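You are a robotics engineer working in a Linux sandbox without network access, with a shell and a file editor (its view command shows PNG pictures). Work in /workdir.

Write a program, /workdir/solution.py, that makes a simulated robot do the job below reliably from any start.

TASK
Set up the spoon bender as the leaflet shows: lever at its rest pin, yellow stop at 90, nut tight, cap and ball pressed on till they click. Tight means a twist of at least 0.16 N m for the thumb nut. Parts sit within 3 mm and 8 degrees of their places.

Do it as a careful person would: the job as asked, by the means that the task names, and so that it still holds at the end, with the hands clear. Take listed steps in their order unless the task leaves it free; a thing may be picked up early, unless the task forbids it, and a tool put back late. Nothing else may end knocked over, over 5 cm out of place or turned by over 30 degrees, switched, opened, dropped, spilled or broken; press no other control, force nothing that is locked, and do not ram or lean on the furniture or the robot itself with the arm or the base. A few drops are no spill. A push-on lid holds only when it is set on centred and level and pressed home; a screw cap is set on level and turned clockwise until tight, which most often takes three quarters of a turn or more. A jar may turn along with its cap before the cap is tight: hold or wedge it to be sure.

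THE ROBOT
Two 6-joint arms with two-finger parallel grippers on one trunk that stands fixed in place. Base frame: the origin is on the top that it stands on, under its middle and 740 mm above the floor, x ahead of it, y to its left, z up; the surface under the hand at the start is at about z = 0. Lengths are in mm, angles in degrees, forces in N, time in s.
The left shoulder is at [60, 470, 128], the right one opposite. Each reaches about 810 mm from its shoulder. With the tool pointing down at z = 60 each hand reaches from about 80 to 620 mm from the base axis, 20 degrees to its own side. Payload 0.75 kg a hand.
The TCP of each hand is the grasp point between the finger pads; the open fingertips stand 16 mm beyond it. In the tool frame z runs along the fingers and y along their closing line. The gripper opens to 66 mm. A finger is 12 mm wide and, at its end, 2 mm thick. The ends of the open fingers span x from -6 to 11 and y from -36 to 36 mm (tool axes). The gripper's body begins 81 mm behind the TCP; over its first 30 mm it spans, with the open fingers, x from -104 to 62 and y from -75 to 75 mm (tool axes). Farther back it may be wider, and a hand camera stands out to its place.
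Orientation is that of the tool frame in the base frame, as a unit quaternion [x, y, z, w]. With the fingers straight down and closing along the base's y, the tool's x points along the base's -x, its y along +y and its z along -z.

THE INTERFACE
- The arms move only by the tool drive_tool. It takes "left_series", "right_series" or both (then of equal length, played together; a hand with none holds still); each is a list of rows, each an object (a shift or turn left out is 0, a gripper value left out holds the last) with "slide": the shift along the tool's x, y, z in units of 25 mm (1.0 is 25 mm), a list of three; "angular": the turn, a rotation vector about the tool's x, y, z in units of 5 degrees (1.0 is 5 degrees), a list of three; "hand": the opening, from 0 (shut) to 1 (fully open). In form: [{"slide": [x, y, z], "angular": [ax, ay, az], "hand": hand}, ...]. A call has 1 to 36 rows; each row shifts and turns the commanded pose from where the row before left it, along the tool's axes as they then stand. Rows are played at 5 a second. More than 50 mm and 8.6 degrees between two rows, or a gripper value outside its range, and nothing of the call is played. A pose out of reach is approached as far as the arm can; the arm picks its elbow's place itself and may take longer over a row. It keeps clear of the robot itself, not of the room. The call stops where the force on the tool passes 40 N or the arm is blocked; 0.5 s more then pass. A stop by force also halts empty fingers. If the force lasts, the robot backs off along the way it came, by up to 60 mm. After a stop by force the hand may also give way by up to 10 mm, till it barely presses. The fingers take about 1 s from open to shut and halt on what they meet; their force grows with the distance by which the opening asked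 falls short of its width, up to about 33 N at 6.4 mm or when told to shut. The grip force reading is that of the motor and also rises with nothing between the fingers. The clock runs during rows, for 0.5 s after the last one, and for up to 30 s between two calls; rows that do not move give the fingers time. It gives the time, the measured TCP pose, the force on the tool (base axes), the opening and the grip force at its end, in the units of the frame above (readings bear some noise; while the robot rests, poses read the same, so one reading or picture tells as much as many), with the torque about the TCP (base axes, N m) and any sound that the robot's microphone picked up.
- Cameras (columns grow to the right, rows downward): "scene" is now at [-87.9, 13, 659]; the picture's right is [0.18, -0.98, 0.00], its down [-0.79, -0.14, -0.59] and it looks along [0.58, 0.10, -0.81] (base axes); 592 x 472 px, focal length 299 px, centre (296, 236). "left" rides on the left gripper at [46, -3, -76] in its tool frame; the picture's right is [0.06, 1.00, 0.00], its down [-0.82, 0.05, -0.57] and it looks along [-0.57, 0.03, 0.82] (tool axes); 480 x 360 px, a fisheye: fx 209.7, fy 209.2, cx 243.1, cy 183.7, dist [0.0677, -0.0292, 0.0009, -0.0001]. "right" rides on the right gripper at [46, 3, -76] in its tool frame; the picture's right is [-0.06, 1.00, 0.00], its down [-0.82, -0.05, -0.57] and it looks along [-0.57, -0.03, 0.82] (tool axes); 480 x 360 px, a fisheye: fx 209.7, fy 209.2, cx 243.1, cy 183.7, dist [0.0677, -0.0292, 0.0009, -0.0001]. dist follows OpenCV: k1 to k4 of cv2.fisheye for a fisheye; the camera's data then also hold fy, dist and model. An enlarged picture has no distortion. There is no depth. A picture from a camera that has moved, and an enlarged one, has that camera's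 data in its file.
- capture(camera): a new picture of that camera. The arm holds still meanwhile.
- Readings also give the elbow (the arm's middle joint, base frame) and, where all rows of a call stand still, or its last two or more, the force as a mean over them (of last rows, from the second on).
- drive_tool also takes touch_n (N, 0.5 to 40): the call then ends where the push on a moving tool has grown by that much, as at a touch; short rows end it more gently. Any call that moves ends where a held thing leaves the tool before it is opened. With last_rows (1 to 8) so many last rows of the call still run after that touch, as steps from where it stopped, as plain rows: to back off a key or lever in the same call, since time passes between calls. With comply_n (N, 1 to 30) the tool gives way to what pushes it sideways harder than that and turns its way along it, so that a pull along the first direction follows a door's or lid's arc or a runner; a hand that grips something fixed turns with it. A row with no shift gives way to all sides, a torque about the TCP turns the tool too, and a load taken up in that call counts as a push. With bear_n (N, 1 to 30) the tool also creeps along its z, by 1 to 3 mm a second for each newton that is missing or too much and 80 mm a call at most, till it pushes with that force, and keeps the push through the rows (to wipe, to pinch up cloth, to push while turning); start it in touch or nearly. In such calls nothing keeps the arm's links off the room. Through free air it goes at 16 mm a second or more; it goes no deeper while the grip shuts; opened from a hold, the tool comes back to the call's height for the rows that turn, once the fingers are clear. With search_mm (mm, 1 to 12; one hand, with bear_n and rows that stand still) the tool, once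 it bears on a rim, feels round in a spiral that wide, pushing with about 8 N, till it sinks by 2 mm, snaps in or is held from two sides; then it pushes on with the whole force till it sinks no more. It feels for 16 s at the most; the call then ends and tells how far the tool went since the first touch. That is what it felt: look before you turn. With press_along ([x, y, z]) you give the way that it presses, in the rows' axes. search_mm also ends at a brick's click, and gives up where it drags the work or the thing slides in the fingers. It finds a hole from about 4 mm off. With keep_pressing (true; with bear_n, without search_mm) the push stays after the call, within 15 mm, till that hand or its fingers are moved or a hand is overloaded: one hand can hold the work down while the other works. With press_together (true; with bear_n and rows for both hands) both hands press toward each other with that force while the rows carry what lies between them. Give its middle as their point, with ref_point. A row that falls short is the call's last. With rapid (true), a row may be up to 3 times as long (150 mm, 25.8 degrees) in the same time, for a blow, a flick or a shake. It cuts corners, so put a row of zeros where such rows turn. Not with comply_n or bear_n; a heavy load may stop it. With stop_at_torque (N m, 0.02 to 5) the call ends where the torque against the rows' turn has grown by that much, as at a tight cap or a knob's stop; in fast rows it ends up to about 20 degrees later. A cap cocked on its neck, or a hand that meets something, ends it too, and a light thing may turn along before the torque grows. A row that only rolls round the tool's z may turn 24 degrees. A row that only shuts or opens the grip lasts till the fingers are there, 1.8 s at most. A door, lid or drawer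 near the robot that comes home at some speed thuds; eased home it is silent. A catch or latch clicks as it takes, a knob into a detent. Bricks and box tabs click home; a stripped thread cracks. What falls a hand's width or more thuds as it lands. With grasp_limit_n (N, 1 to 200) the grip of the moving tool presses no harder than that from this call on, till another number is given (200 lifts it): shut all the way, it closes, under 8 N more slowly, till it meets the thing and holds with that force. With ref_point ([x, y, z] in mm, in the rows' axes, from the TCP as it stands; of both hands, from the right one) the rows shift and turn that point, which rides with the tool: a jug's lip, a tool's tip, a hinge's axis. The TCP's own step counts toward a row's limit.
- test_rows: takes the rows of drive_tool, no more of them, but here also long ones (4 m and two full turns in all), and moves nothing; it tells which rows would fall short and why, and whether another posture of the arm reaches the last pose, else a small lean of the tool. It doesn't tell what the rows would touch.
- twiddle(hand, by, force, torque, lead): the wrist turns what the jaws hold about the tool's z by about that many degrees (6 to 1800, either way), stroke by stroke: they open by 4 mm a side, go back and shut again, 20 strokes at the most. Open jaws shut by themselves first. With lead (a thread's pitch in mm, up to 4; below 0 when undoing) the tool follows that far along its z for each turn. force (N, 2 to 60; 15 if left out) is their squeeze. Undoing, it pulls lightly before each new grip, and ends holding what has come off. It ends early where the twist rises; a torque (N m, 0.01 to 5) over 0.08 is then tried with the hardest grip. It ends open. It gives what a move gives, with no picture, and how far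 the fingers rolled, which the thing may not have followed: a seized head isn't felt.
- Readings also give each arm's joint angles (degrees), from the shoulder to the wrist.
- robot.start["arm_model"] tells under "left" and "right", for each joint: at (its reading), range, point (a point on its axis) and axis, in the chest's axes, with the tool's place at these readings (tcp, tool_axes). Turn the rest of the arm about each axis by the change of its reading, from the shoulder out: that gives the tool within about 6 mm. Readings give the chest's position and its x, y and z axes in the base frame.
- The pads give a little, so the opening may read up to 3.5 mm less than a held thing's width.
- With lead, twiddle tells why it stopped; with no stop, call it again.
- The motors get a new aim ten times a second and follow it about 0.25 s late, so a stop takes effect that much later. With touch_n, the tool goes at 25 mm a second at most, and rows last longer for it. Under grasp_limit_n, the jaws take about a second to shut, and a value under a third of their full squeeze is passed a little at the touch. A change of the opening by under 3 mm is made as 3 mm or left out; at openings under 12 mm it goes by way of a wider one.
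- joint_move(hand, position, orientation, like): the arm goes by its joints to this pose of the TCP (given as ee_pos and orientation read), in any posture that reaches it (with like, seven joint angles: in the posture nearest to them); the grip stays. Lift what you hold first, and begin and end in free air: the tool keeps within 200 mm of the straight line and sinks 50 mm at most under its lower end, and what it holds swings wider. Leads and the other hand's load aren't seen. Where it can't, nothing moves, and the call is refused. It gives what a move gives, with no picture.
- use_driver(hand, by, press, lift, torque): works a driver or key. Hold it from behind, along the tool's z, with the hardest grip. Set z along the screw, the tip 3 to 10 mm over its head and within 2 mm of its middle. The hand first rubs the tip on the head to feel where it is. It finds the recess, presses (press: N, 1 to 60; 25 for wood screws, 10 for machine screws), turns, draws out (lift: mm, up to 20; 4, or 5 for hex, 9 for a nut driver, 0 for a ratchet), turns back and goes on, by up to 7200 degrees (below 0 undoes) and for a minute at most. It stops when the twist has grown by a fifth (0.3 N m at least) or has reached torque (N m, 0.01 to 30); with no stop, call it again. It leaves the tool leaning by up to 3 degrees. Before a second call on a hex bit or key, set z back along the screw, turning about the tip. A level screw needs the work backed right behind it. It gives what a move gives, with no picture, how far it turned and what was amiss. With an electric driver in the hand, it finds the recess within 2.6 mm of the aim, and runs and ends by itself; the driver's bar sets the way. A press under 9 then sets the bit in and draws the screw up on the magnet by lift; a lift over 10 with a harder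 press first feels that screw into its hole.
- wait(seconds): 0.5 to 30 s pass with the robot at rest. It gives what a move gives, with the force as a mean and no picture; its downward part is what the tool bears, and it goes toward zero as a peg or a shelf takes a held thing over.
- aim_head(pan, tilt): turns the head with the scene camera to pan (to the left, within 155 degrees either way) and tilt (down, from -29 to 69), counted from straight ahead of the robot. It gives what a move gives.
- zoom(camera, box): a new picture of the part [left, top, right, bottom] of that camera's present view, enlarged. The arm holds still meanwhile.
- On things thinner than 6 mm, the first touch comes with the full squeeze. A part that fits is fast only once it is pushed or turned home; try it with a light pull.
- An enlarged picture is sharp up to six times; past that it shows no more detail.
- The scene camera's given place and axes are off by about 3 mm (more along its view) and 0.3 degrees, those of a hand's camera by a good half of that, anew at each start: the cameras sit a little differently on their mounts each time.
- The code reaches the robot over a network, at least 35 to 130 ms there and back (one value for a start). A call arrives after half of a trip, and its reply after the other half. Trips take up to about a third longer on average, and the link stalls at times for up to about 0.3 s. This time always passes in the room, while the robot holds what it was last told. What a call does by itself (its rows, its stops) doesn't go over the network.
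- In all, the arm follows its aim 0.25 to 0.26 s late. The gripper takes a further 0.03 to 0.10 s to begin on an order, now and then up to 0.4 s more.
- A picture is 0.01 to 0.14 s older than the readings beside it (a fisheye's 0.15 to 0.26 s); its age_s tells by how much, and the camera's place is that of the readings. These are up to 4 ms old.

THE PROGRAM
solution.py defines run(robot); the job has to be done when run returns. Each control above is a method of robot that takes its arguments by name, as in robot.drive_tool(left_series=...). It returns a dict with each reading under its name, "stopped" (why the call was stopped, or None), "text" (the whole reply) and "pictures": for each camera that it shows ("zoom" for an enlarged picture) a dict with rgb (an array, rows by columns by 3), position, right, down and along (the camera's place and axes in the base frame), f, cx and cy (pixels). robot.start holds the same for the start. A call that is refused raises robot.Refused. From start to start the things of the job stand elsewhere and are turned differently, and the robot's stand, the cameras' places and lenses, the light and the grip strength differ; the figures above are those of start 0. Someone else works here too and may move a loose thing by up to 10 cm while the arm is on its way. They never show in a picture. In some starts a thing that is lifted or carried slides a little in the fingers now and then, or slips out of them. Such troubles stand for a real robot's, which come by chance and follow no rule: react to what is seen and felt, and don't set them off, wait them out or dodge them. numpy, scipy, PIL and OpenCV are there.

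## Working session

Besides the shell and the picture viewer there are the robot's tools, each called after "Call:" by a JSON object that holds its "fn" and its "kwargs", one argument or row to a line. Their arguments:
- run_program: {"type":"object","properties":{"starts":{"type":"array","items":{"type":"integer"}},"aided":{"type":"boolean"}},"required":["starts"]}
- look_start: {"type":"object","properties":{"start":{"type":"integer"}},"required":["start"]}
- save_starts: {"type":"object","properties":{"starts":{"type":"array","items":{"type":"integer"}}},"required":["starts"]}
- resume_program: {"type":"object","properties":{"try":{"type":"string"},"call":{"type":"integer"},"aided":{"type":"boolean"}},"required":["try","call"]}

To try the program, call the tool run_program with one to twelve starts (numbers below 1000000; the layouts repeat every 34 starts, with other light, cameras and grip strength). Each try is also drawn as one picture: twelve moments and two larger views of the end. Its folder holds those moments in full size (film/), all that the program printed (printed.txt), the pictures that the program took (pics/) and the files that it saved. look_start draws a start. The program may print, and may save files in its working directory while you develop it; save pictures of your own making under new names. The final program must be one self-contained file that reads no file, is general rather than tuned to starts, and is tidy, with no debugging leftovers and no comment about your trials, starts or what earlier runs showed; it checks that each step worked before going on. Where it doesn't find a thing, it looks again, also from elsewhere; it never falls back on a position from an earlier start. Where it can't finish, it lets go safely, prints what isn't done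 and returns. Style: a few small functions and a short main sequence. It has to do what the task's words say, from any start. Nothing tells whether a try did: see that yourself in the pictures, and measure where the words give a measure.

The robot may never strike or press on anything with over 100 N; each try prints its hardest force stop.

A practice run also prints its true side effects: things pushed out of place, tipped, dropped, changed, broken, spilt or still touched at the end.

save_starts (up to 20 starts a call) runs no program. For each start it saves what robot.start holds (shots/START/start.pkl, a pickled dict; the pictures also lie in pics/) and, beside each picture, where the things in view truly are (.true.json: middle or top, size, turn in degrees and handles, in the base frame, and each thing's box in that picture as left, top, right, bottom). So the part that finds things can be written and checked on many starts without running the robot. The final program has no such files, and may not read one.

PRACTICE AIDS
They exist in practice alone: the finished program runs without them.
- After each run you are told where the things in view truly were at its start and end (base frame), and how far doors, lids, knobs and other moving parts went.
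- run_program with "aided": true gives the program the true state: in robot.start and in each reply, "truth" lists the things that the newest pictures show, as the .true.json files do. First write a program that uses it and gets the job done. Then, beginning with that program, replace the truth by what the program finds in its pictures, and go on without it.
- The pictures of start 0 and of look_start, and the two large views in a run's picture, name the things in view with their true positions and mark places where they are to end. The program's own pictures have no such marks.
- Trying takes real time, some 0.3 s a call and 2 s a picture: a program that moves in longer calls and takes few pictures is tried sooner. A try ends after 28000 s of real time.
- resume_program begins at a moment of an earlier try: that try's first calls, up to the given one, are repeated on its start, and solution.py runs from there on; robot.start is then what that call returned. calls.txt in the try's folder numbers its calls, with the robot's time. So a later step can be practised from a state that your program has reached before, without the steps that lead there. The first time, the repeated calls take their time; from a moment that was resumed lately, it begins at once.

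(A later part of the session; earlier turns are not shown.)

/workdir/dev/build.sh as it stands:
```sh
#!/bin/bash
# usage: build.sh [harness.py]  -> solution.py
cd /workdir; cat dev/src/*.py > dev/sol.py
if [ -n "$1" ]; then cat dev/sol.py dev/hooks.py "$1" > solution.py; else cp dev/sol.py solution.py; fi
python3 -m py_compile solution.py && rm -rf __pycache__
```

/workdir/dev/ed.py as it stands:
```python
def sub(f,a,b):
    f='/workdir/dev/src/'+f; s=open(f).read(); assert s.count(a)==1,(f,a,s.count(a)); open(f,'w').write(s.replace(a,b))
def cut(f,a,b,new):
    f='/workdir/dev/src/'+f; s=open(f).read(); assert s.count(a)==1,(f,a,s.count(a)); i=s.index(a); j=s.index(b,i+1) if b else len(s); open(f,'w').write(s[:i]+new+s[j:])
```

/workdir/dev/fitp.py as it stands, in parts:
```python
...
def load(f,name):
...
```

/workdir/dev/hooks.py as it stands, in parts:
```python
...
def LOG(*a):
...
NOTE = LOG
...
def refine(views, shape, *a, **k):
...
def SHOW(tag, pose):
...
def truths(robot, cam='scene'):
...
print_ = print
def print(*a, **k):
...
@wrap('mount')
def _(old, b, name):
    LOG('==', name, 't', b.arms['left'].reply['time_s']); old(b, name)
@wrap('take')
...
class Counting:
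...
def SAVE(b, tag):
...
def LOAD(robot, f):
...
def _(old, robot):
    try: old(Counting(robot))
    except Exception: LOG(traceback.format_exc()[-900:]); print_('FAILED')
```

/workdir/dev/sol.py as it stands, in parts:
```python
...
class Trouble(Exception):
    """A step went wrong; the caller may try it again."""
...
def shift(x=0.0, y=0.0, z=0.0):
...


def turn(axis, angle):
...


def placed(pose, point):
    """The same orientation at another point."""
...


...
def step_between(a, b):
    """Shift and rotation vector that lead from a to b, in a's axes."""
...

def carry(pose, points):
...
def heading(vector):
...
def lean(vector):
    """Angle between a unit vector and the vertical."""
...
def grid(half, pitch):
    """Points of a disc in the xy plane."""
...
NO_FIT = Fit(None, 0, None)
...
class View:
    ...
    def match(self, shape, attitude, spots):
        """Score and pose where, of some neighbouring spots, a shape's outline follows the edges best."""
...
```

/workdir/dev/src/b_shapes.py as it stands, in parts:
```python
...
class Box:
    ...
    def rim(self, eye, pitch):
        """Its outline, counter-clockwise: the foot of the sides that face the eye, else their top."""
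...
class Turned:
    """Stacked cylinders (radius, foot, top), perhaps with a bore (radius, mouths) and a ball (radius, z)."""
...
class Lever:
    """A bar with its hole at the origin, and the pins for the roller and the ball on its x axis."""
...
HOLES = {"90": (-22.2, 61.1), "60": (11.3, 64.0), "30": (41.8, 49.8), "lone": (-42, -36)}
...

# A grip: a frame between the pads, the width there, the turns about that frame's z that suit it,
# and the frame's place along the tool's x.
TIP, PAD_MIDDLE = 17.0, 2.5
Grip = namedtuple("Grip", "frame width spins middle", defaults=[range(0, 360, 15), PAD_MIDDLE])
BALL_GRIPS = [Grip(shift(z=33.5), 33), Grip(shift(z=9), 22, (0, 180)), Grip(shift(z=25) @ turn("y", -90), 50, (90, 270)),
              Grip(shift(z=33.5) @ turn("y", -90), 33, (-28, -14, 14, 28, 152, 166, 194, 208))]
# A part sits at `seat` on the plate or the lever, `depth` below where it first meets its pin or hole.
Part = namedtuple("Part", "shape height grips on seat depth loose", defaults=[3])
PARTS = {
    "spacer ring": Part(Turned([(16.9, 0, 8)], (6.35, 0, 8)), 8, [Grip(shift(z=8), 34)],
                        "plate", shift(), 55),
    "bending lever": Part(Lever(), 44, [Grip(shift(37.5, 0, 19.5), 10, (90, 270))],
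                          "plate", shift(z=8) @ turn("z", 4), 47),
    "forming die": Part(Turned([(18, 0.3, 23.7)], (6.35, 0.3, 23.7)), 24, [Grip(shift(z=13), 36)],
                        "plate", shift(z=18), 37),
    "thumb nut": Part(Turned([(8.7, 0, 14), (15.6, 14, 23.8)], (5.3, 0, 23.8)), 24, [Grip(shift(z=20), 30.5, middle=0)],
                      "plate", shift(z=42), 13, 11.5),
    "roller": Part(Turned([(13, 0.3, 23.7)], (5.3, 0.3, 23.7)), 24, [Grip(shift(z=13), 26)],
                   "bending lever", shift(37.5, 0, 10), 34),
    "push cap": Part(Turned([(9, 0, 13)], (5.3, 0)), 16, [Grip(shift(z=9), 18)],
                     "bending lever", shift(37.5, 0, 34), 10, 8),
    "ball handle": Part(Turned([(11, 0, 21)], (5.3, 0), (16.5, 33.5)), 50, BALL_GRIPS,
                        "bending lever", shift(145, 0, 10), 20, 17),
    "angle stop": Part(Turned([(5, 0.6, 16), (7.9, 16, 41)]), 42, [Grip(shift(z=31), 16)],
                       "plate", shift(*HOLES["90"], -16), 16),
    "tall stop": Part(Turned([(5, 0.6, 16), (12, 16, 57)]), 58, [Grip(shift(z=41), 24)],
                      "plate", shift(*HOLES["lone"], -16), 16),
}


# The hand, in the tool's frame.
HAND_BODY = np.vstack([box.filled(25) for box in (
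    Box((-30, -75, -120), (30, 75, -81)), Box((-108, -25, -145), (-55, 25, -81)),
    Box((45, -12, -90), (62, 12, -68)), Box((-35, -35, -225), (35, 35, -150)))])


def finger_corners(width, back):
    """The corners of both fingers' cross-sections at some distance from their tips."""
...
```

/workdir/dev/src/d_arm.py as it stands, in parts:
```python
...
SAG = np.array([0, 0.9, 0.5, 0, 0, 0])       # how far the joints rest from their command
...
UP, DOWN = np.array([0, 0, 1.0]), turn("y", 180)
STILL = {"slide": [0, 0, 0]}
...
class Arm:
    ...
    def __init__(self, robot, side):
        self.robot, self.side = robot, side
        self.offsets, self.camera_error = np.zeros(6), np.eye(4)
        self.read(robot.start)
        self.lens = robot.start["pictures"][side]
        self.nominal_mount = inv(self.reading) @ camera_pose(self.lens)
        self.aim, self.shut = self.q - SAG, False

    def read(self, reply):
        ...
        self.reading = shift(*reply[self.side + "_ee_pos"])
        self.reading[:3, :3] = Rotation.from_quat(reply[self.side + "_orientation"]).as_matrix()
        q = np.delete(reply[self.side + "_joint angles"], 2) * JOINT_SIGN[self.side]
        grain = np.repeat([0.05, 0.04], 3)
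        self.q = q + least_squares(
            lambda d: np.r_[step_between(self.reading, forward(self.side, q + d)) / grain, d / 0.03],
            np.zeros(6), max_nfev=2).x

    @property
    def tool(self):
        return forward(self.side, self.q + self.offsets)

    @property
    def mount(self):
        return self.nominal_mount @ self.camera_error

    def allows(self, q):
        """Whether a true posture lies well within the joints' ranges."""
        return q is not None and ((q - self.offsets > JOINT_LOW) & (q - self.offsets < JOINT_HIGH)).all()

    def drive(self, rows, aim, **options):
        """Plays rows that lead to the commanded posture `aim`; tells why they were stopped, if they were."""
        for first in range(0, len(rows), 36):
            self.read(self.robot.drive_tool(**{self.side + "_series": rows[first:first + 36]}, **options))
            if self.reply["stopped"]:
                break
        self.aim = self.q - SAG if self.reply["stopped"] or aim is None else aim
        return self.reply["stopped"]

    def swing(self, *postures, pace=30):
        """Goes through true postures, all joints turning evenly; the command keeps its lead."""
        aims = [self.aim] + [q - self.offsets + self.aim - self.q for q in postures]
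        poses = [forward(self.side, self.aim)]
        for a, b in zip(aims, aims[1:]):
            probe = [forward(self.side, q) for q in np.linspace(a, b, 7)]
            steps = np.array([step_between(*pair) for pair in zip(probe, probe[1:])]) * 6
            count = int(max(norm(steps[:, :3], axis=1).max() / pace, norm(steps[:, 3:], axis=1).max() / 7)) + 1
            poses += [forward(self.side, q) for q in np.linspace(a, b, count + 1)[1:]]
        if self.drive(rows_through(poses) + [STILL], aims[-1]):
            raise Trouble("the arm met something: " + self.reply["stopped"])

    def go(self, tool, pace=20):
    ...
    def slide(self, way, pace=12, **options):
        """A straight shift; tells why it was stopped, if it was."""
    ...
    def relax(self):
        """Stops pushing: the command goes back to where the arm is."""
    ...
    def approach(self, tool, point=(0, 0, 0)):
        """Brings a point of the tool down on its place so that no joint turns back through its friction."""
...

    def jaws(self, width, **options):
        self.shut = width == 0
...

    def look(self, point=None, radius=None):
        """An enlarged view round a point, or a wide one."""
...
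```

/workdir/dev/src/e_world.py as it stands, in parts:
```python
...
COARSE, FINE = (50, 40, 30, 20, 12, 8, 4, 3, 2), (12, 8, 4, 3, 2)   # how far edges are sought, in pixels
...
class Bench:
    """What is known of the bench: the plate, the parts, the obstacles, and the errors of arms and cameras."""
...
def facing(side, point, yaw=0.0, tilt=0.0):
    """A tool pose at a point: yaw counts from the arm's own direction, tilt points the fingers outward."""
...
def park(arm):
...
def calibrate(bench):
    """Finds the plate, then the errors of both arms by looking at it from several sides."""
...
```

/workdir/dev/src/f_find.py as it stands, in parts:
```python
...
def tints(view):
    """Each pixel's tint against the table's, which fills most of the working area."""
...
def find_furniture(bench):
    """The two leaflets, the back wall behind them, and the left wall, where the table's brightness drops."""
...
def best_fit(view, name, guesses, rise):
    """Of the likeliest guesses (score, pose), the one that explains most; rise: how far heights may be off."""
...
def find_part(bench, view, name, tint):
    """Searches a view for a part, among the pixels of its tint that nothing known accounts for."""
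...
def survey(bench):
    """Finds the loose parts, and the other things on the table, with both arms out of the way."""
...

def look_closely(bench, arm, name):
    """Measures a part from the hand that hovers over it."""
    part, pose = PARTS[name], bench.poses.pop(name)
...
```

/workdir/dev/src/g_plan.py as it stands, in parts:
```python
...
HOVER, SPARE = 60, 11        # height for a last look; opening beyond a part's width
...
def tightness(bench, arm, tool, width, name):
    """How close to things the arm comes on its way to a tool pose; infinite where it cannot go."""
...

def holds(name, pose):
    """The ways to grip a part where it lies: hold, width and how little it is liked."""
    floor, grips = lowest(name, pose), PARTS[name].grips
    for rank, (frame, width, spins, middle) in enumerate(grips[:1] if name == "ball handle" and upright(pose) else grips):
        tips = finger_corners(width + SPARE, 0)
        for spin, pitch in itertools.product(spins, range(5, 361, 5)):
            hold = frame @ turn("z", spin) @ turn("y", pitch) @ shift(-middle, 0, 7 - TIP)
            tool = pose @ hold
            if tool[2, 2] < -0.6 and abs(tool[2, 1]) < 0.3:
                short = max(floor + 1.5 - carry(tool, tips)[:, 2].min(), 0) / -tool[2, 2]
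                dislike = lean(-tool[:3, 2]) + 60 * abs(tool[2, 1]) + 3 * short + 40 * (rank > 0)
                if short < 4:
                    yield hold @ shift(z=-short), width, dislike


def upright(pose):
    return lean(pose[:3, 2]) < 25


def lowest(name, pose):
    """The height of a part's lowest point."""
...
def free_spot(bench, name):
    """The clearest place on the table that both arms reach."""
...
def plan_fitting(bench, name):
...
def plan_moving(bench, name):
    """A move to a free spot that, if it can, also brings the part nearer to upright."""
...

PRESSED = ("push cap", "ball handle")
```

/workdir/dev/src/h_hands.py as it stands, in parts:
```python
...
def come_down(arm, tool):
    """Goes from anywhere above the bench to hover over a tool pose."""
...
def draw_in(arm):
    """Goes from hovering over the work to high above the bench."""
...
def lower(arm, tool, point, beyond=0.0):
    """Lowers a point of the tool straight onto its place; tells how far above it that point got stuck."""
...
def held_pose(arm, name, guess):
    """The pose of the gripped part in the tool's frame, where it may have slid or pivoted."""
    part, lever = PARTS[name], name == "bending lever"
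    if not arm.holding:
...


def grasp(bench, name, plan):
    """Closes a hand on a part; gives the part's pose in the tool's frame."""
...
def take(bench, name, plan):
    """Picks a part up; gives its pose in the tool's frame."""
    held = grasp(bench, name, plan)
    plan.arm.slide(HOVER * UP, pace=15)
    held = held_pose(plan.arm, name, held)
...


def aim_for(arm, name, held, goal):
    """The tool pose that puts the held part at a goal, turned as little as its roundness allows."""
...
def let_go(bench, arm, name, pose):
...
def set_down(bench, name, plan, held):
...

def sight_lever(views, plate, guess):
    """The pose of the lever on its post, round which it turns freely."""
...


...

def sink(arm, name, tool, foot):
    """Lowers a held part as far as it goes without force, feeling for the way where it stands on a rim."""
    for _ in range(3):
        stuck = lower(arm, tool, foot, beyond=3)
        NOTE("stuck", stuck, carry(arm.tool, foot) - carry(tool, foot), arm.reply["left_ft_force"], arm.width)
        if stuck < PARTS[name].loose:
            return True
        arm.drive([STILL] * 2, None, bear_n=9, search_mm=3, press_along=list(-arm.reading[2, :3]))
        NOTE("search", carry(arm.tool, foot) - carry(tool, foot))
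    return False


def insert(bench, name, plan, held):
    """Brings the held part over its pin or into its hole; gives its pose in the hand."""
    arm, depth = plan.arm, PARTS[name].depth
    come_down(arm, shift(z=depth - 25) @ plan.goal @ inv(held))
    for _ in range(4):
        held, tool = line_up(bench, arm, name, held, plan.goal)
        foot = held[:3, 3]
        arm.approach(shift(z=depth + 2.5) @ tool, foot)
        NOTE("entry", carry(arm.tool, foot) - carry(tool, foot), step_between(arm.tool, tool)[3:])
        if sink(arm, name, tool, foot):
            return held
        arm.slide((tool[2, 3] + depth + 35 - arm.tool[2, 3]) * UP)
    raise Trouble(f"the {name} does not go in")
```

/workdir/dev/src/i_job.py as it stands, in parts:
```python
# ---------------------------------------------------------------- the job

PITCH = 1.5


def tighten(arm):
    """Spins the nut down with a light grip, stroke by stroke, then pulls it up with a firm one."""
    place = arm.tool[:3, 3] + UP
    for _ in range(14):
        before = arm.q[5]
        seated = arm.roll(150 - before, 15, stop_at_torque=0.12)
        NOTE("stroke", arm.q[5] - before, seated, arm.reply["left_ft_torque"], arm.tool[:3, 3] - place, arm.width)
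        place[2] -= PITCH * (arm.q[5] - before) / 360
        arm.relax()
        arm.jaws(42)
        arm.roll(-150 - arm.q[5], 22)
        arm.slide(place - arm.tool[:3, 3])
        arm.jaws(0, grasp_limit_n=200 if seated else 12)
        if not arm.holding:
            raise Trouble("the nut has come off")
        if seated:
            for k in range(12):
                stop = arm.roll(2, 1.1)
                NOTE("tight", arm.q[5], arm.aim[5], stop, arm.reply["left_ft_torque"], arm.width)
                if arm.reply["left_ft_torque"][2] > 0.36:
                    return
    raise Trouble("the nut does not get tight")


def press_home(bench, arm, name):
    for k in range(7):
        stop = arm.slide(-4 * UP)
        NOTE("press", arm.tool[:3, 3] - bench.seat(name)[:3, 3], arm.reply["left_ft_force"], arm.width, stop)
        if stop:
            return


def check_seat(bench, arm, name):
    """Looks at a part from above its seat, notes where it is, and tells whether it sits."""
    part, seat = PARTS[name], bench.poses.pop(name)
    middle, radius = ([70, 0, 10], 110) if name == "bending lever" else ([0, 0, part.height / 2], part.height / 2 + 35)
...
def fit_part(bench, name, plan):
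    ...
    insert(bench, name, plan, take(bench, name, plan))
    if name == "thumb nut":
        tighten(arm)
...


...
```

View /workdir/view/m.png

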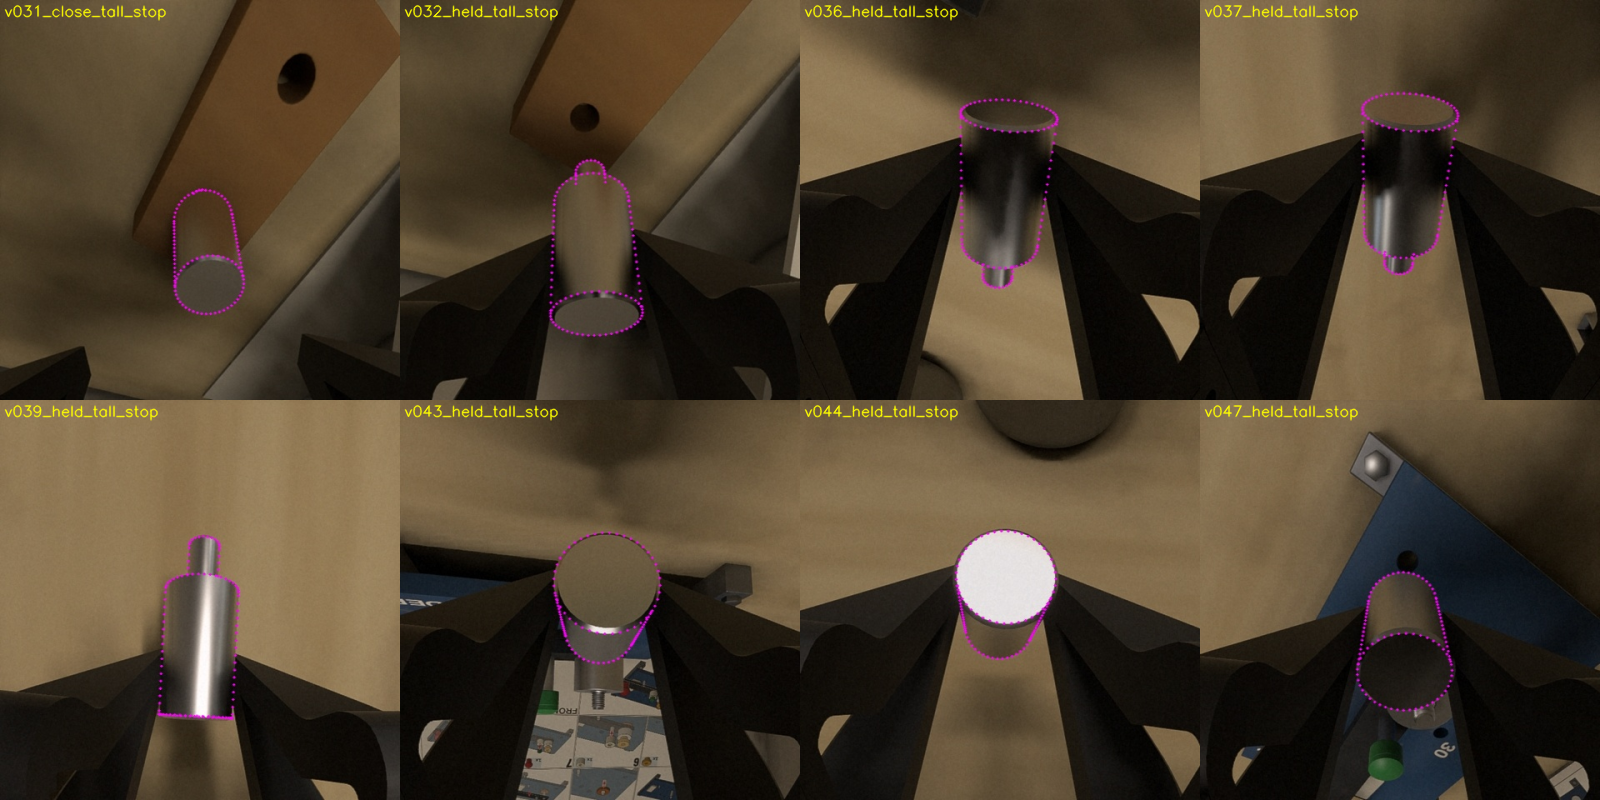

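```bash
cd /workdir; python3 - <<'E'
import sys; sys.path.insert(0,'dev')
from ed import *
cut('b_shapes.py','# A grip: a frame','# The hand, in','''# A grip: a frame between the pads, the width there, the turns about that frame's z that suit it,
# how far the fingertips reach past the frame, and the frame's place along the tool's x.
TIP, PAD_MIDDLE = 17.0, 2.5
Grip = namedtuple("Grip", "frame width spins reach middle", defaults=[range(0, 360, 15), 7, PAD_MIDDLE])
BALL_GRIPS = [Grip(shift(z=33.5), 33, reach=9), Grip(shift(z=9), 22, (0, 180)),
              Grip(shift(z=25) @ turn("y", -90), 50, (90, 270)),
              Grip(shift(z=33.5) @ turn("y", -90), 33, (-28, -14, 14, 28, 152, 166, 194, 208))]

# A part sits at `seat` on the plate or the lever, `depth` below where it first meets its pin or hole;
# without turning or pressing it comes nearer than `loose` to its seat. They are in the leaflet's order.
Part = namedtuple("Part", "shape height grips on seat depth loose", defaults=[4])
LEVER, NUT, CAP, BALL = "bending lever", "thumb nut", "push cap", "ball handle"
PARTS = {
    "spacer ring": Part(Turned([(16.9, 0, 8)], (6.35, 0, 8)), 8, [Grip(shift(z=8), 34)],
                        "plate", shift(), 55),
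    LEVER: Part(Lever(), 44, [Grip(shift(37.5, 0, 19.5), 10, (90, 270))],
                "plate", shift(z=8) @ turn("z", 4), 47),
    "forming die": Part(Turned([(18, 0.3, 23.7)], (6.35, 0.3, 23.7)), 24, [Grip(shift(z=13), 36, reach=9)],
                        "plate", shift(z=18), 37),
    NUT: Part(Turned([(8.7, 0, 14), (15.6, 14, 23.8)], (5.3, 0, 23.8)), 24, [Grip(shift(z=20), 30.5, middle=0)],
              "plate", shift(z=42.5), 12.5, 11),
    "roller": Part(Turned([(13, 0.3, 23.7)], (5.3, 0.3, 23.7)), 24, [Grip(shift(z=13), 26)],
                   LEVER, shift(37.5, 0, 10), 34),
    CAP: Part(Turned([(9, 0, 13)], (5.3, 0)), 16, [Grip(shift(z=9), 18, reach=5)],
              LEVER, shift(37.5, 0, 35), 9),
    BALL: Part(Turned([(11, 0, 21)], (5.3, 0), (16.5, 33.5)), 50, BALL_GRIPS,
               LEVER, shift(145, 0, 10), 20),
    "angle stop": Part(Turned([(5, 0.6, 16), (7.9, 16, 41)]), 42, [Grip(shift(z=30), 16, reach=9)],
                       "plate", shift(*HOLES["90"], -16), 16),
    "tall stop": Part(Turned([(5, 0.6, 16), (12, 16, 57)]), 58, [Grip(shift(z=37), 24, reach=13)],
                      "plate", shift(*HOLES["lone"], -16), 16),
}


''')
import re
for f in ('e_world.py','f_find.py','g_plan.py','h_hands.py','i_job.py'):
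    p='dev/src/'+f; s=open(p).read()
    for a,b in (('"bending lever"','LEVER'),('"thumb nut"','NUT'),('"push cap"','CAP'),('"ball handle"','BALL')): s=s.replace(a,b)
    open(p,'w').write(s)
# arm
sub('d_arm.py','self.aim, self.shut = self.q - SAG, False','self.aim, self.shut, self.clicked = self.q - SAG, False, False')
sub('d_arm.py','''            if self.reply["stopped"]:
                break
''','''            self.clicked |= any(sound in str(self.reply.get("heard")) for sound in ("snap", "click"))
            if self.reply["stopped"]:
                break
''')
sub('d_arm.py','''            raise Trouble("the arm met something: " + self.reply["stopped"])
''','''            raise Trouble("a move was cut short: " + self.reply["stopped"])
        if abs(self.aim + SAG - self.q).max() > 5:
            self.aim = self.q - SAG
            raise Trouble("the arm did not get where it was sent")
''')
sub('d_arm.py','''    def jaws(self''','''    @property
    def twist(self):
        return self.reply[self.side + "_ft_torque"][2]

    def jaws(self''')
# planner
cut('g_plan.py','def holds(','def upright(','''def holds(name, pose):
    """The ways to grip a part where it lies: hold, width and how little it is liked."""
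    floor, grips = lowest(name, pose), PARTS[name].grips[:1 if upright(pose) else None]
    for rank, (frame, width, spins, reach, middle) in enumerate(grips):
        tips = finger_corners(width + SPARE, 0)
        for spin, pitch in itertools.product(spins, range(5, 361, 5)):
            hold = frame @ turn("z", spin) @ turn("y", pitch) @ shift(-middle, 0, reach - TIP)
            tool = pose @ hold
            if tool[2, 2] < -0.6 and abs(tool[2, 1]) < 0.3:
                short = max(floor + 1.5 - carry(tool, tips)[:, 2].min(), 0) / -tool[2, 2]
                dislike = lean(-tool[:3, 2]) + 60 * abs(tool[2, 1]) + 3 * short + 40 * (rank > 0)
                if reach - short > 3:
                    yield hold @ shift(z=-short), width, dislike


''')
sub('g_plan.py','1 if name in PRESSED + (NUT,) else 21','1 if name in (NUT, CAP, BALL) else 21')
cut('g_plan.py','PRESSED = ',None,'')
s=open('dev/src/g_plan.py').read().rstrip('\n')+'\n\n\n'; open('dev/src/g_plan.py','w').write(s)
# finding
cut('f_find.py','def look_closely(',None,'''def scout(bench, name):
    """Looks for a part from the hands, which see what is hidden from the head."""
    best = NO_FIT
    for side, bearings in (("left", (-5, -35, -65)), ("right", (35, 65))):
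        arm = bench.arms[side]
        for bearing, roll in itertools.product(bearings, (-90, 90)):
            arm.swing(np.array([bearing, 5, 85, 0, 90, roll]))
            view = arm.look()
            best = max(best, find_part(bench, view, name, tints(view)), key=lambda fit: fit.support)
        park(arm)
    if best.support > 0.5:
        bench.poses[name] = best.pose


def framing(name, pose):
    """The point and the radius of a view that shows a part."""
    half = PARTS[name].height / 2
    return (carry(pose, [70, 0, 10]), 110) if name == LEVER else (carry(pose, half * UP), half + 35)


def look_closely(bench, arm, name):
    """Measures a part from the hand that hovers over it."""
    pose = bench.poses.pop(name)
    view = arm.look(*framing(name, pose))
    guesses = [view.match(PARTS[name].shape, turn("z", yaw) @ placed(pose, 0), grid(22, 0.8) + pose[:3, 3])
               for yaw in ((0,) if upright(pose) and name != LEVER else range(-9, 10, 3))]
    fit = best_fit(view, name, guesses, 3)
    if fit.support < 0.45:
        raise Trouble(f"the {name} is not where it was seen")
    bench.poses[name] = fit.pose


def sight_lever(bench, views, plate):
    """Measures how the lever is turned on its post."""
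    post = shift(*PARTS[LEVER].seat[:3, 3])
    poses = sorted((plate @ post @ turn("z", angle) for angle in np.arange(-2, 50, 0.7)), key=lambda pose: -sum(
        view.match(Lever(), placed(pose, 0), pose[None, :3, 3])[0] for view in views))
    fit = max((refine(views, Lever(), pose, [0.3, 0.3, 0.3, 0.1, 0.1, 1], FINE) for pose in poses[:3]),
              key=lambda fit: fit.support)
    NOTE("  lever %.2f" % heading((inv(plate) @ fit.pose)[:2, 0]), SHOW("lever", fit.pose))
    if fit.support < 0.25:
        raise Trouble("the lever is not seen on its post")
    bench.poses[LEVER] = bench.plate @ inv(plate) @ fit.pose


def sight_seat(bench, arm, name, near):
    """A part's seat as the hand that hovers over it sees it; near: its enlarged view."""
    views = [arm.look(), near]
    plate = refine(views, plate_shape, bench.plate, [1, 1, 1, 0.3, 0.3, 0.3], FINE).pose
    if PARTS[name].on == LEVER:
        sight_lever(bench, views, plate)
    return plate @ inv(bench.plate) @ bench.seat(name)


def find_on_seat(bench, arm, name):
    """Looks at a seat from the hand that hovers over it; if the part is on its pin, notes its pose."""
    bench.poses.pop(name, None)
    point, radius = framing(name, bench.seat(name))
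    view = arm.look(point, max(radius, 60))
    seat = sight_seat(bench, arm, name, view)
    guesses = [view.match(PARTS[name].shape, turn("z", yaw) @ placed(seat, 0), grid(1.5, 0.5) + seat[:3, 3] + rise * UP)
               for rise in range(0, int(PARTS[name].depth) + 2, 2) for yaw in (range(-6, 7, 2) if name == LEVER else [0])]
    fit = best_fit(view, name, guesses, 2)
    NOTE("  seat", step_between(seat, fit.pose))
    if fit.support > 0.4:
        bench.poses[name] = bench.seat(name) @ inv(seat) @ fit.pose


def off_seat(bench, name):
    """How far from its seat a part is known to be."""
    return norm((bench.poses[name] - bench.seat(name))[:3, 3]) if name in bench.poses else np.inf


''')
# hands
sub('h_hands.py','''    held = grasp(bench, name, plan)
    plan.arm.slide''','''    held, plan.arm.clicked = grasp(bench, name, plan), False
    plan.arm.slide''')
cut('h_hands.py','def sight_lever(',None,'''def sink(arm, name, tool, foot):
    """Lowers a held part as far as it goes without force, feeling for the way where it stands on a rim."""
    for feel in (True, True, False):
        stuck = lower(arm, tool, foot, beyond=3)
        aside = norm((carry(arm.tool, foot) - carry(tool, foot))[:2])
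        NOTE("  stuck", carry(arm.tool, foot) - carry(tool, foot), arm.reply["left_ft_force"], arm.width)
        if stuck < PARTS[name].loose or aside > 6 or not arm.holding:
            return arm.holding and aside <= 6
        if feel:
            arm.drive([STILL] * 2, None, bear_n=9, search_mm=3, press_along=list(-arm.reading[2, :3]))
    return False


def insert(bench, name, plan, held):
    """Brings the held part over its pin or into its hole, measuring both from one place."""
    arm, depth = plan.arm, PARTS[name].depth
    come_down(arm, shift(z=depth - 25) @ plan.goal @ inv(held))
    for _ in range(4):
        seat = sight_seat(bench, arm, name, arm.look(bench.seat(name)[:3, 3], 70))
        held = held_pose(arm, name, held)
        tool, foot = aim_for(arm, name, held, seat), held[:3, 3]
        arm.approach(shift(z=depth + 2.5) @ tool, foot)
        NOTE("  entry", carry(arm.tool, foot) - carry(tool, foot), step_between(arm.tool, tool)[3:])
        if sink(arm, name, tool, foot):
            return
        arm.slide((tool[2, 3] + depth + 35 - arm.tool[2, 3]) * UP)
    raise Trouble(f"the {name} does not go in")


''')
open('dev/src/i_job.py','w').write('''# ---------------------------------------------------------------- the job

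PITCH, TIGHT = 1.5, 0.3      # the nut's thread; the twist in N m that it is given
AT_REST = -0.4               # the lever's angle at its rest pin


def pull_up(arm):
    """Turns the seated nut slowly with a firm grip; tells whether it got tight."""
    arm.roll(5, 2)
    friction = arm.twist
    arm.jaws(0, grasp_limit_n=200)
    for _ in range(12):
        arm.roll(2.5, 1.3)
        NOTE("  tight %.1f %.1f" % (arm.q[5], arm.aim[5] - arm.q[5]), friction, arm.twist, arm.width)
        if arm.twist - friction > TIGHT:
            return True
    return False


def tighten(arm):
    """Spins the gripped nut down stroke by stroke and pulls it up; tells whether it got tight."""
    place = arm.tool[:3, 3] + UP
    for _ in range(16):
        before = arm.q[5]
        seated = arm.roll(150 - before, 15, stop_at_torque=0.12)
        NOTE("  stroke %.0f" % (arm.q[5] - before), arm.twist, arm.tool[:3, 3] - place, arm.width)
        place[2] -= PITCH * (arm.q[5] - before) / 360
        arm.relax()
        arm.jaws(42)
        arm.roll(-150 - arm.q[5], 22)
        arm.slide(place - arm.tool[:3, 3])
        if seated and pull_up(arm):
            return True
        arm.jaws(0, grasp_limit_n=12)
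        if not arm.holding:
            break
    return False


def press(bench, arm, name):
    """Pushes on a part's top with the shut fingertips, ever harder, until it clicks."""
    tip, top = [PAD_MIDDLE, 0, TIP], carry(bench.poses[name], PARTS[name].height * UP)
    arm.jaws(0)
    arm.approach(shift(*top + 4 * UP - carry(arm.tool, tip)) @ arm.tool, tip)
    for way, pace in [(4, 5)] * 8 + [(40, 6), (45, 11)]:
        arm.slide(-way * UP, pace)
        NOTE("  press", carry(arm.tool, tip) - top, arm.reply["left_ft_force"])
        if arm.clicked or norm(carry(arm.tool, tip) - top) > 8:
            break
    arm.relax()
    arm.slide(40 * UP, pace=15)
    arm.jaws(66)


def fit_part(bench, name, plan):
    """Puts a part on, unless it is on already, makes it fast and checks that it sits."""
    arm = plan.arm
    if off_seat(bench, name) < PARTS[name].loose:
        grasp(bench, name, plan)
        arm.slide(-8 * UP)
    else:
        insert(bench, name, plan, take(bench, name, plan))
    tight = name != NUT or tighten(arm)
    let_go(bench, arm, name, bench.seat(name))
    find_on_seat(bench, arm, name)
    if name in (CAP, BALL) and not arm.clicked and off_seat(bench, name) < PARTS[name].depth:
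        press(bench, arm, name)
        find_on_seat(bench, arm, name)
    draw_in(arm)
    if off_seat(bench, name) > 4 or not tight or name in (CAP, BALL) and not arm.clicked:
        raise Trouble(f"the {name} is not fast on its seat")


def locate(bench, name, attempt):
    """Finds a part: after a failed attempt first on its seat, then on the table, then from elsewhere."""
    if attempt:
        bench.poses[name] = bench.seat(name)
        plan = plan_fitting(bench, name)
        del bench.poses[name]
        if plan:
            come_down(plan.arm, bench.seat(name) @ plan.hold)
            find_on_seat(bench, plan.arm, name)
            draw_in(plan.arm)
    if name not in bench.poses:
        survey(bench)
        if name not in bench.poses or attempt % 3 == 2:
            scout(bench, name)
    if name not in bench.poses:
        raise Trouble(f"the {name} is not found")


def mount(bench, name, attempt):
    """Brings a part onto its seat, by way of a free spot if it lies badly."""
    locate(bench, name, attempt)
    for _ in range(5):
        plan = plan_fitting(bench, name)
        if plan:
            fit_part(bench, name, plan)
            bench.loose.remove(name)
            return
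        plan = plan_moving(bench, name)
        set_down(bench, name, plan, take(bench, name, plan))
        park(plan.arm)
    raise Trouble(f"the {name} cannot be brought into a good grip")


def swing_lever(bench, arm, angle):
    """Turns the gripped lever round its post."""
    goal = heading(carry(inv(bench.plate), arm.tool[:3, 3])) + angle
    for _ in range(20):
        point = carry(inv(bench.plate), arm.tool[:3, 3])
        left = np.clip(goal - heading(point), -6, 6)
        if abs(left) < 0.15:
            break
        arm.slide(bench.plate[:3, :3] @ (carry(turn("z", left), point) - point))


def rest_lever(bench):
    """Checks that the lever lies at its rest pin, and leads it there by its far end if not."""
    arm = bench.arms["left"]
    name, height, width = (LEVER, 22, 10) if BALL in bench.loose else (BALL, 43.5, 33)
    hold = min((shift(145, 0, height) @ turn("z", spin) @ DOWN @ shift(-PAD_MIDDLE, 0, 7 - TIP) for spin in (90, 270)),
               key=lambda hold: tightness(bench, arm, bench.poses[LEVER] @ hold, width + SPARE, name))
    arm.jaws(66)
    come_down(arm, bench.poses[LEVER] @ hold)
    for _ in range(4):
        seat = sight_seat(bench, arm, BALL, arm.look(bench.seat(BALL)[:3, 3], 70))
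        error = heading((inv(bench.plate) @ bench.poses[LEVER])[:2, 0]) - AT_REST
        if abs(error) < 0.5:
            return draw_in(arm)
        tool = seat @ inv(PARTS[BALL].seat) @ hold
        arm.jaws(width + SPARE)
        arm.approach(shift(z=22) @ tool)
        lower(arm, tool, [0, 0, 0])
        arm.jaws(0, grasp_limit_n=15)
        swing_lever(bench, arm, -error)
        let_go(bench, arm, LEVER, bench.poses[LEVER] @ turn("z", -error))
    raise Trouble("the lever is not at its rest pin")


def back_off(bench):
    """Leaves both hands empty and parked; what one still holds is set down on a free spot."""
    for arm in bench.arms.values():
        if arm.tool[2, 3] < 150:
            arm.slide((165 - arm.tool[2, 3]) * UP, pace=15)
        if arm.holding:
            tool = facing(arm.side, free_spot(bench, None) + (TIP + 2) * UP)
            come_down(arm, shift(z=20) @ tool)
            lower(arm, tool, [0, 0, 0])
            arm.jaws(arm.width + SPARE)
            arm.slide(110 * UP, pace=15)
        park(arm)


def persist(bench, step, attempts):
    """Runs a step, which is told the number of the attempt, until it works; tells whether it did."""
    for attempt in range(attempts):
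        try:
            if attempt:
                back_off(bench)
            step(attempt)
            return True
        except (Trouble, bench.robot.Refused) as trouble:
            print(trouble)
    return False


def assemble(bench):
    """Does the leaflet's steps in their order; gives what is not done."""
    if not persist(bench, lambda _: calibrate(bench), 3):
        return list(PARTS)
    find_furniture(bench)
    rested = True
    for name in PARTS:
        if not persist(bench, lambda attempt: mount(bench, name, attempt), 8):
            break
        if name in (LEVER, NUT, BALL) or not bench.loose:
            rested = persist(bench, lambda _: rest_lever(bench), 3)
    return bench.loose + ["lever at its rest pin"] * (not rested)


def run(robot):
    bench = Bench(robot)
    undone = assemble(bench)
    persist(bench, lambda _: back_off(bench), 3)
    print("Not done: " + ", ".join(undone) if undone else "The spoon bender is set up.")
''')
s=open('dev/hooks.py').read()
s=s.replace("""def _(old, b, name):
    LOG('==', name, 't', b.arms['left'].reply['time_s']); old(b, name)""","""def _(old, b, name, attempt):
    LOG('==', name, attempt, 't', b.arms['left'].reply['time_s']); old(b, name, attempt)""")
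s=s.replace("""def _(old, b, name):
    SAVE(b, name); old(b, name)""","""def _(old, b, name, attempt):
    SAVE(b, name); old(b, name, attempt)""")
s=s.replace("""    try: old(Counting(robot))
""","""    try:
        old(Counting(robot))
        if 'truth' in robot.start: JUDGE(robot)
""")
s+='''
def JUDGE(robot):
    robot.capture(camera='scene'); r = robot.zoom(camera='scene', box=[220, 150, 420, 310])
    t = truths(robot); pickle.dump(t, open('truth_end.pkl', 'wb'))
'''
open('dev/hooks.py','w').write(s)
E
sed -n '/^def locate/,/^def mount/p' dev/src/i_job.py | head -3; python3 -c "
import json; d=json.load(open('/workdir/shots/1/pics/000_scene.true.json')); print(json.dumps(d)[:900])"
```

```text
def locate(bench, name, attempt):
    """Finds a part: after a failed attempt first on its seat, then on the table, then from elsewhere."""
    if attempt:
{"time_s": 0.0, "things": [{"name": "spacer ring", "centre": [182.0, 179.0, 4.0], "size": [34.0, 34.0, 8.0], "yaw": 57.0, "tilt": 0, "foot_top_z": [0.0, 8.0], "box": [289, 283, 302, 296]}, {"name": "bending lever", "centre": [344.0, 2.0, 22.0], "size": [177.0, 30.0, 44.0], "yaw": 5.0, "tilt": 0, "foot_top_z": [0.0, 44.0], "box": [364, 243, 387, 298]}, {"name": "forming die", "centre": [389.0, 391.0, 12.0], "size": [36.0, 36.0, 24.0], "yaw": -175.0, "tilt": 0, "foot_top_z": [0.0, 24.0], "box": [262, 204, 273, 217]}, {"name": "roller", "centre": [239.0, 410.0, 12.0], "size": [26.0, 26.0, 24.0], "yaw": 82.0, "tilt": 0, "foot_top_z": [0.0, 24.0], "box": [232, 235, 242, 246]}, {"name": "tall stop", "centre": [577.0, -72.0, 33.0], "size": [24.0, 24.0, 58.0], "yaw": -97.0, "tilt": 0, "foot_top_z": [4.0, 62.0], "box": [417, 208, 430, 222]}, {"name": "angle stop", "centre": [338.0, -98.0, 21.0], 
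```

```bash
cd /workdir; python3 - <<'E'
import sys; sys.path.insert(0,'dev')
from ed import *
sub('i_job.py','''    """Finds a part: after a failed attempt first on its seat, then on the table, then from elsewhere."""
    if attempt:
        bench.poses[name] = bench.seat(name)
        plan = plan_fitting(bench, name)
        del bench.poses[name]
        if plan:
''','''    """Finds a part; after failed attempts it is also sought on its seat and from the hands."""
    if attempt:
        bench.poses[name] = bench.seat(name)
        plan = plan_fitting(bench, name)
        del bench.poses[name]
        if plan and attempt % 2:
''')
sub('i_job.py','attempt % 3 == 2','attempt % 4 == 0 < attempt')
sub('i_job.py','mount(bench, name, attempt), 8)','mount(bench, name, attempt), 10)')
E
cat > dev/x1.py <<'E'
def resume(robot,f):
    b=LOAD(Counting(robot),f)
    try:
        for name in list(b.loose):
            if not persist(b, lambda attempt: mount(b, name, attempt), 10): break
            if name in (LEVER, NUT, BALL) or not b.loose: persist(b, lambda _: rest_lever(b), 3)
        back_off(b); JUDGE(robot)
    except Exception: LOG(traceback.format_exc()[-600:]); print_('FAILED')
E
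cat > dev/sum.py <<'E'
"""Compact summary of runs: python3 dev/sum.py 022 023 ..."""
import sys,glob,re,pickle,os,numpy as np
def judge(t):
    d={x['name']:x for x in t}
    try:
        c=lambda n:np.array(d[n]['centre'])
        p=c('forming die'); a=c('angle stop')-p; b=c('tall stop')-p
        v=a-b; yaw=np.arctan2(v[1],v[0])-np.arctan2(61.1+36,-22.2+42)
        R=np.array([[np.cos(yaw),np.sin(yaw),0],[-np.sin(yaw),np.cos(yaw),0],[0,0,1]])
        want={'spacer ring':(0,0,34),'bending lever':(71.5,0,60),'forming die':(0,0,60),'thumb nut':(0,0,84.5),'roller':(37.5,0,60),'push cap':(37.5,0,81),'ball handle':(145,0,73),'angle stop':(-22.2,61.1,35),'tall stop':(-42,-36,43)}
        return ' '.join('%s %.1f'%(n.split()[0][:4],np.linalg.norm(R@(c(n)-p*[1,1,0])-w)) if n in d else n+'?' for n,w in want.items())
    except KeyError as e: return 'missing %s'%e
for a in sys.argv[1:]:
  for r in sorted(glob.glob('/workdir/runs/%s*'%a)):
    print('#####',r.split('/')[-1]); out=''
    L=open(r+'/log.txt').read().split('\n')
    for i,l in enumerate(L):
        s=l.strip()
        if s.startswith('=='): out+='\n'+s[3:].replace(' t ',' @').split('.')[0]+':'
        elif s.startswith('take'): m=s.split(); out+=' <%s %s/%s>'%(m[1][0],m[5],m[7])
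        elif s.startswith('held v'):
            n=[float(x) for x in re.findall(r'-?\d+\.?\d*',s.split(']')[1])]; sup=float(s.split()[3])
            out+=' h%.0f'%np.linalg.norm(n[:3])+('(%.2f)'%sup if sup<0.6 else '')+('r%.0f'%np.linalg.norm(n[3:6]) if np.linalg.norm(n[3:6])>4 else '')
        elif s.startswith('close') and float(s.split()[-1])<0.6: out+=' c(%s %s)'%(s.split()[1],s.split()[-1])
        elif s.startswith('stuck'): n=[float(x) for x in re.findall(r'-?\d+\.?\d*',s.split(']')[0])]; out+=' S%.1f'%n[2]+('~%.0f'%np.hypot(*n[:2]) if np.hypot(*n[:2])>2 else '')
        elif s.startswith('stroke'): out+='|' if int(s.split()[1])>290 else '|'+s.split()[1]
        elif s.startswith('tight') and not L[i+1].strip().startswith('tight'): m=s.split(); out+=' T(%s,%s,%s)'%(m[1],m[3],m[4])
        elif s.startswith('press') and not L[i+1].strip().startswith('press') and 'snap' not in L[i+1]: out+=' P'+s[5:].replace('  ',' ')
        elif s.startswith('lever'): m=s.split(); out+=' L%s'%m[1]+('(%s)'%m[-1] if float(m[-1])<0.45 else '')
        elif s.startswith('seat'): n=[float(x) for x in re.findall(r'-?\d+\.?\d*',s)]; out+=' z%.1f'%n[2]+('~%.0f'%np.hypot(*n[:2]) if np.hypot(*n[:2])>1.5 else '')
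        elif s.startswith('#'): out+=' #'+re.sub(r"[{}']|heard: |the commanded.*|in row \d+ ","",s[2:])[:90]
        elif s.startswith('PRINT'): out+=' !!'+s[6:90]
        elif s.startswith('survey') and ('ring' not in s or len(re.findall(r"\(",s))<9): out+=' '+s[:140]
        elif s.startswith(('File','Trace')) or 'Error' in s: out+='\n'+s
    print(out.strip())
    if os.path.exists(r+'/truth_end.pkl'): print('JUDGE',judge(pickle.load(open(r+'/truth_end.pkl','rb'))))
E
dev/build.sh dev/none.py
```

```text
(no output)
```

Call:
{"fn": "run_program", "kwargs": {
  "starts": [1,2],
  "aided": true
}}

```text
start 1: the program ran to its end; ended at 1512 s after 931 calls; force stops 0; side effects: none; picture: runs/022_start1/film.png
truly, at the start (base frame, mm): spacer ring middle [182.0, 179.0, 4.0], turned 57.0 degrees; bending lever middle [344.0, 2.0, 22.0], turned 5.0 degrees; forming die middle [389.0, 391.0, 12.0], turned -175.0 degrees; roller middle [239.0, 410.0, 12.0], turned 82.0 degrees; tall stop middle [577.0, -72.0, 33.0], turned -97.0 degrees; angle stop middle [338.0, -98.0, 21.0], turned 88.0 degrees; thumb nut middle [245.0, 494.0, 12.0], turned 178.0 degrees; push cap middle [145.0, -58.0, 8.0], turned 172.0 degrees; ball handle middle [179.0, 81.0, 15.0], turned 116.0 degrees; leaflet middle [624.0, -490.0, 133.0], turned -90.0 degrees; long tube middle [380.0, -290.0, 10.0], turned 0.0 degrees; clamp bar middle [370.0, -690.0, 6.0], turned -90.0 degrees; long tube middle [400.0, -230.0, 10.0], turned 0.0 degrees; locating stop middle [442.0, -757.0, 29.0], turned -90.0 degrees; locating stop middle [498.0, -757.0, 29.0], turned -90.0 degrees; short tube middle [360.0, -170.0, 10.0], turned 0.0 degrees
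truly, at the end (base frame, mm): spacer ring middle [325.0, 180.0, 34.0], turned -29.0 degrees; bending lever middle [324.0, 109.0, 60.0], turned -90.0 degrees; forming die middle [325.0, 180.0, 60.0], turned -50.0 degrees; roller middle [325.0, 143.0, 60.0], turned 131.0 degrees; tall stop middle [163.0, 55.0, 12.0], turned -180.0 degrees; angle stop middle [386.0, 202.0, 35.0], turned 147.0 degrees; thumb nut middle [325.0, 180.0, 85.0], turned -86.0 degrees; push cap middle [325.0, 143.0, 81.0], turned 172.0 degrees; ball handle middle [324.0, 35.0, 73.0], turned -92.0 degrees; long tube middle [380.0, -290.0, 10.0], turned 0.0 degrees; long tube middle [400.0, -230.0, 10.0], turned 0.0 degrees; leaflet middle [624.0, -490.0, 133.0], turned -90.0 degrees; clamp bar middle [370.0, -690.0, 6.0], turned -90.0 degrees; short tube middle [360.0, -170.0, 10.0], turned 0.0 degrees; short tube middle [480.0, -170.0, 10.0], turned 0.0 degrees; leaflet middle [609.0, 208.0, 133.0], turned -88.0 degrees

start 2: the program ran to its end; ended at 1340 s after 845 calls; force stops 2, the hardest at 49 N; side effects: none; picture: runs/022_start2/film.png
truly, at the start (base frame, mm): spacer ring middle [206.0, 421.0, 4.0], turned -53.0 degrees; bending lever middle [263.0, -54.0, 22.0], turned 0.0 degrees; forming die middle [108.0, 138.0, 12.0], turned -32.0 degrees; roller middle [420.0, 172.0, 12.0], turned 147.0 degrees; tall stop middle [418.0, -50.0, 29.0], turned 2.0 degrees; angle stop middle [277.0, -161.0, 21.0], turned -47.0 degrees; thumb nut middle [219.0, 266.0, 12.0], turned 36.0 degrees; push cap middle [120.0, -46.0, 8.0], turned 88.0 degrees; ball handle middle [176.0, 16.0, 15.0], turned 179.0 degrees; leaflet middle [574.0, -540.0, 133.0], turned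 -90.0 degrees; long tube middle [330.0, -340.0, 10.0], turned 0.0 degrees; long tube middle [350.0, -280.0, 10.0], turned 0.0 degrees; short tube middle [430.0, -220.0, 10.0], turned 0.0 degrees; short tube middle [310.0, -220.0, 10.0], turned 0.0 degrees; clamp bar middle [320.0, -740.0, 6.0], turned -90.0 degrees; locating stop middle [392.0, -807.0, 29.0], turned -90.0 degrees
truly, at the end (base frame, mm): spacer ring middle [275.0, 130.0, 34.0], turned -84.0 degrees; bending lever middle [275.0, 58.0, 60.0], turned -90.0 degrees; forming die middle [275.0, 130.0, 60.0], turned 148.0 degrees; roller middle [275.0, 93.0, 60.0], turned 138.0 degrees; tall stop middle [171.0, -48.0, 12.0], turned 180.0 degrees; angle stop middle [336.0, 152.0, 35.0], turned 42.0 degrees; thumb nut middle [275.0, 130.0, 85.0], turned -172.0 degrees; push cap middle [275.0, 93.0, 81.0], turned 177.0 degrees; ball handle middle [274.0, -15.0, 73.0], turned 63.0 degrees; long tube middle [330.0, -340.0, 10.0], turned 0.0 degrees; long tube middle [350.0, -280.0, 10.0], turned 0.0 degrees; short tube middle [310.0, -220.0, 10.0], turned 0.0 degrees; leaflet middle [574.0, -540.0, 133.0], turned -90.0 degrees; short tube middle [430.0, -220.0, 10.0], turned 0.0 degrees; short stop rack middle [410.0, -142.0, 10.0], turned -93.0 degrees; clamp bar middle [320.0, -740.0, 6.0], turned -90.0 degrees
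```

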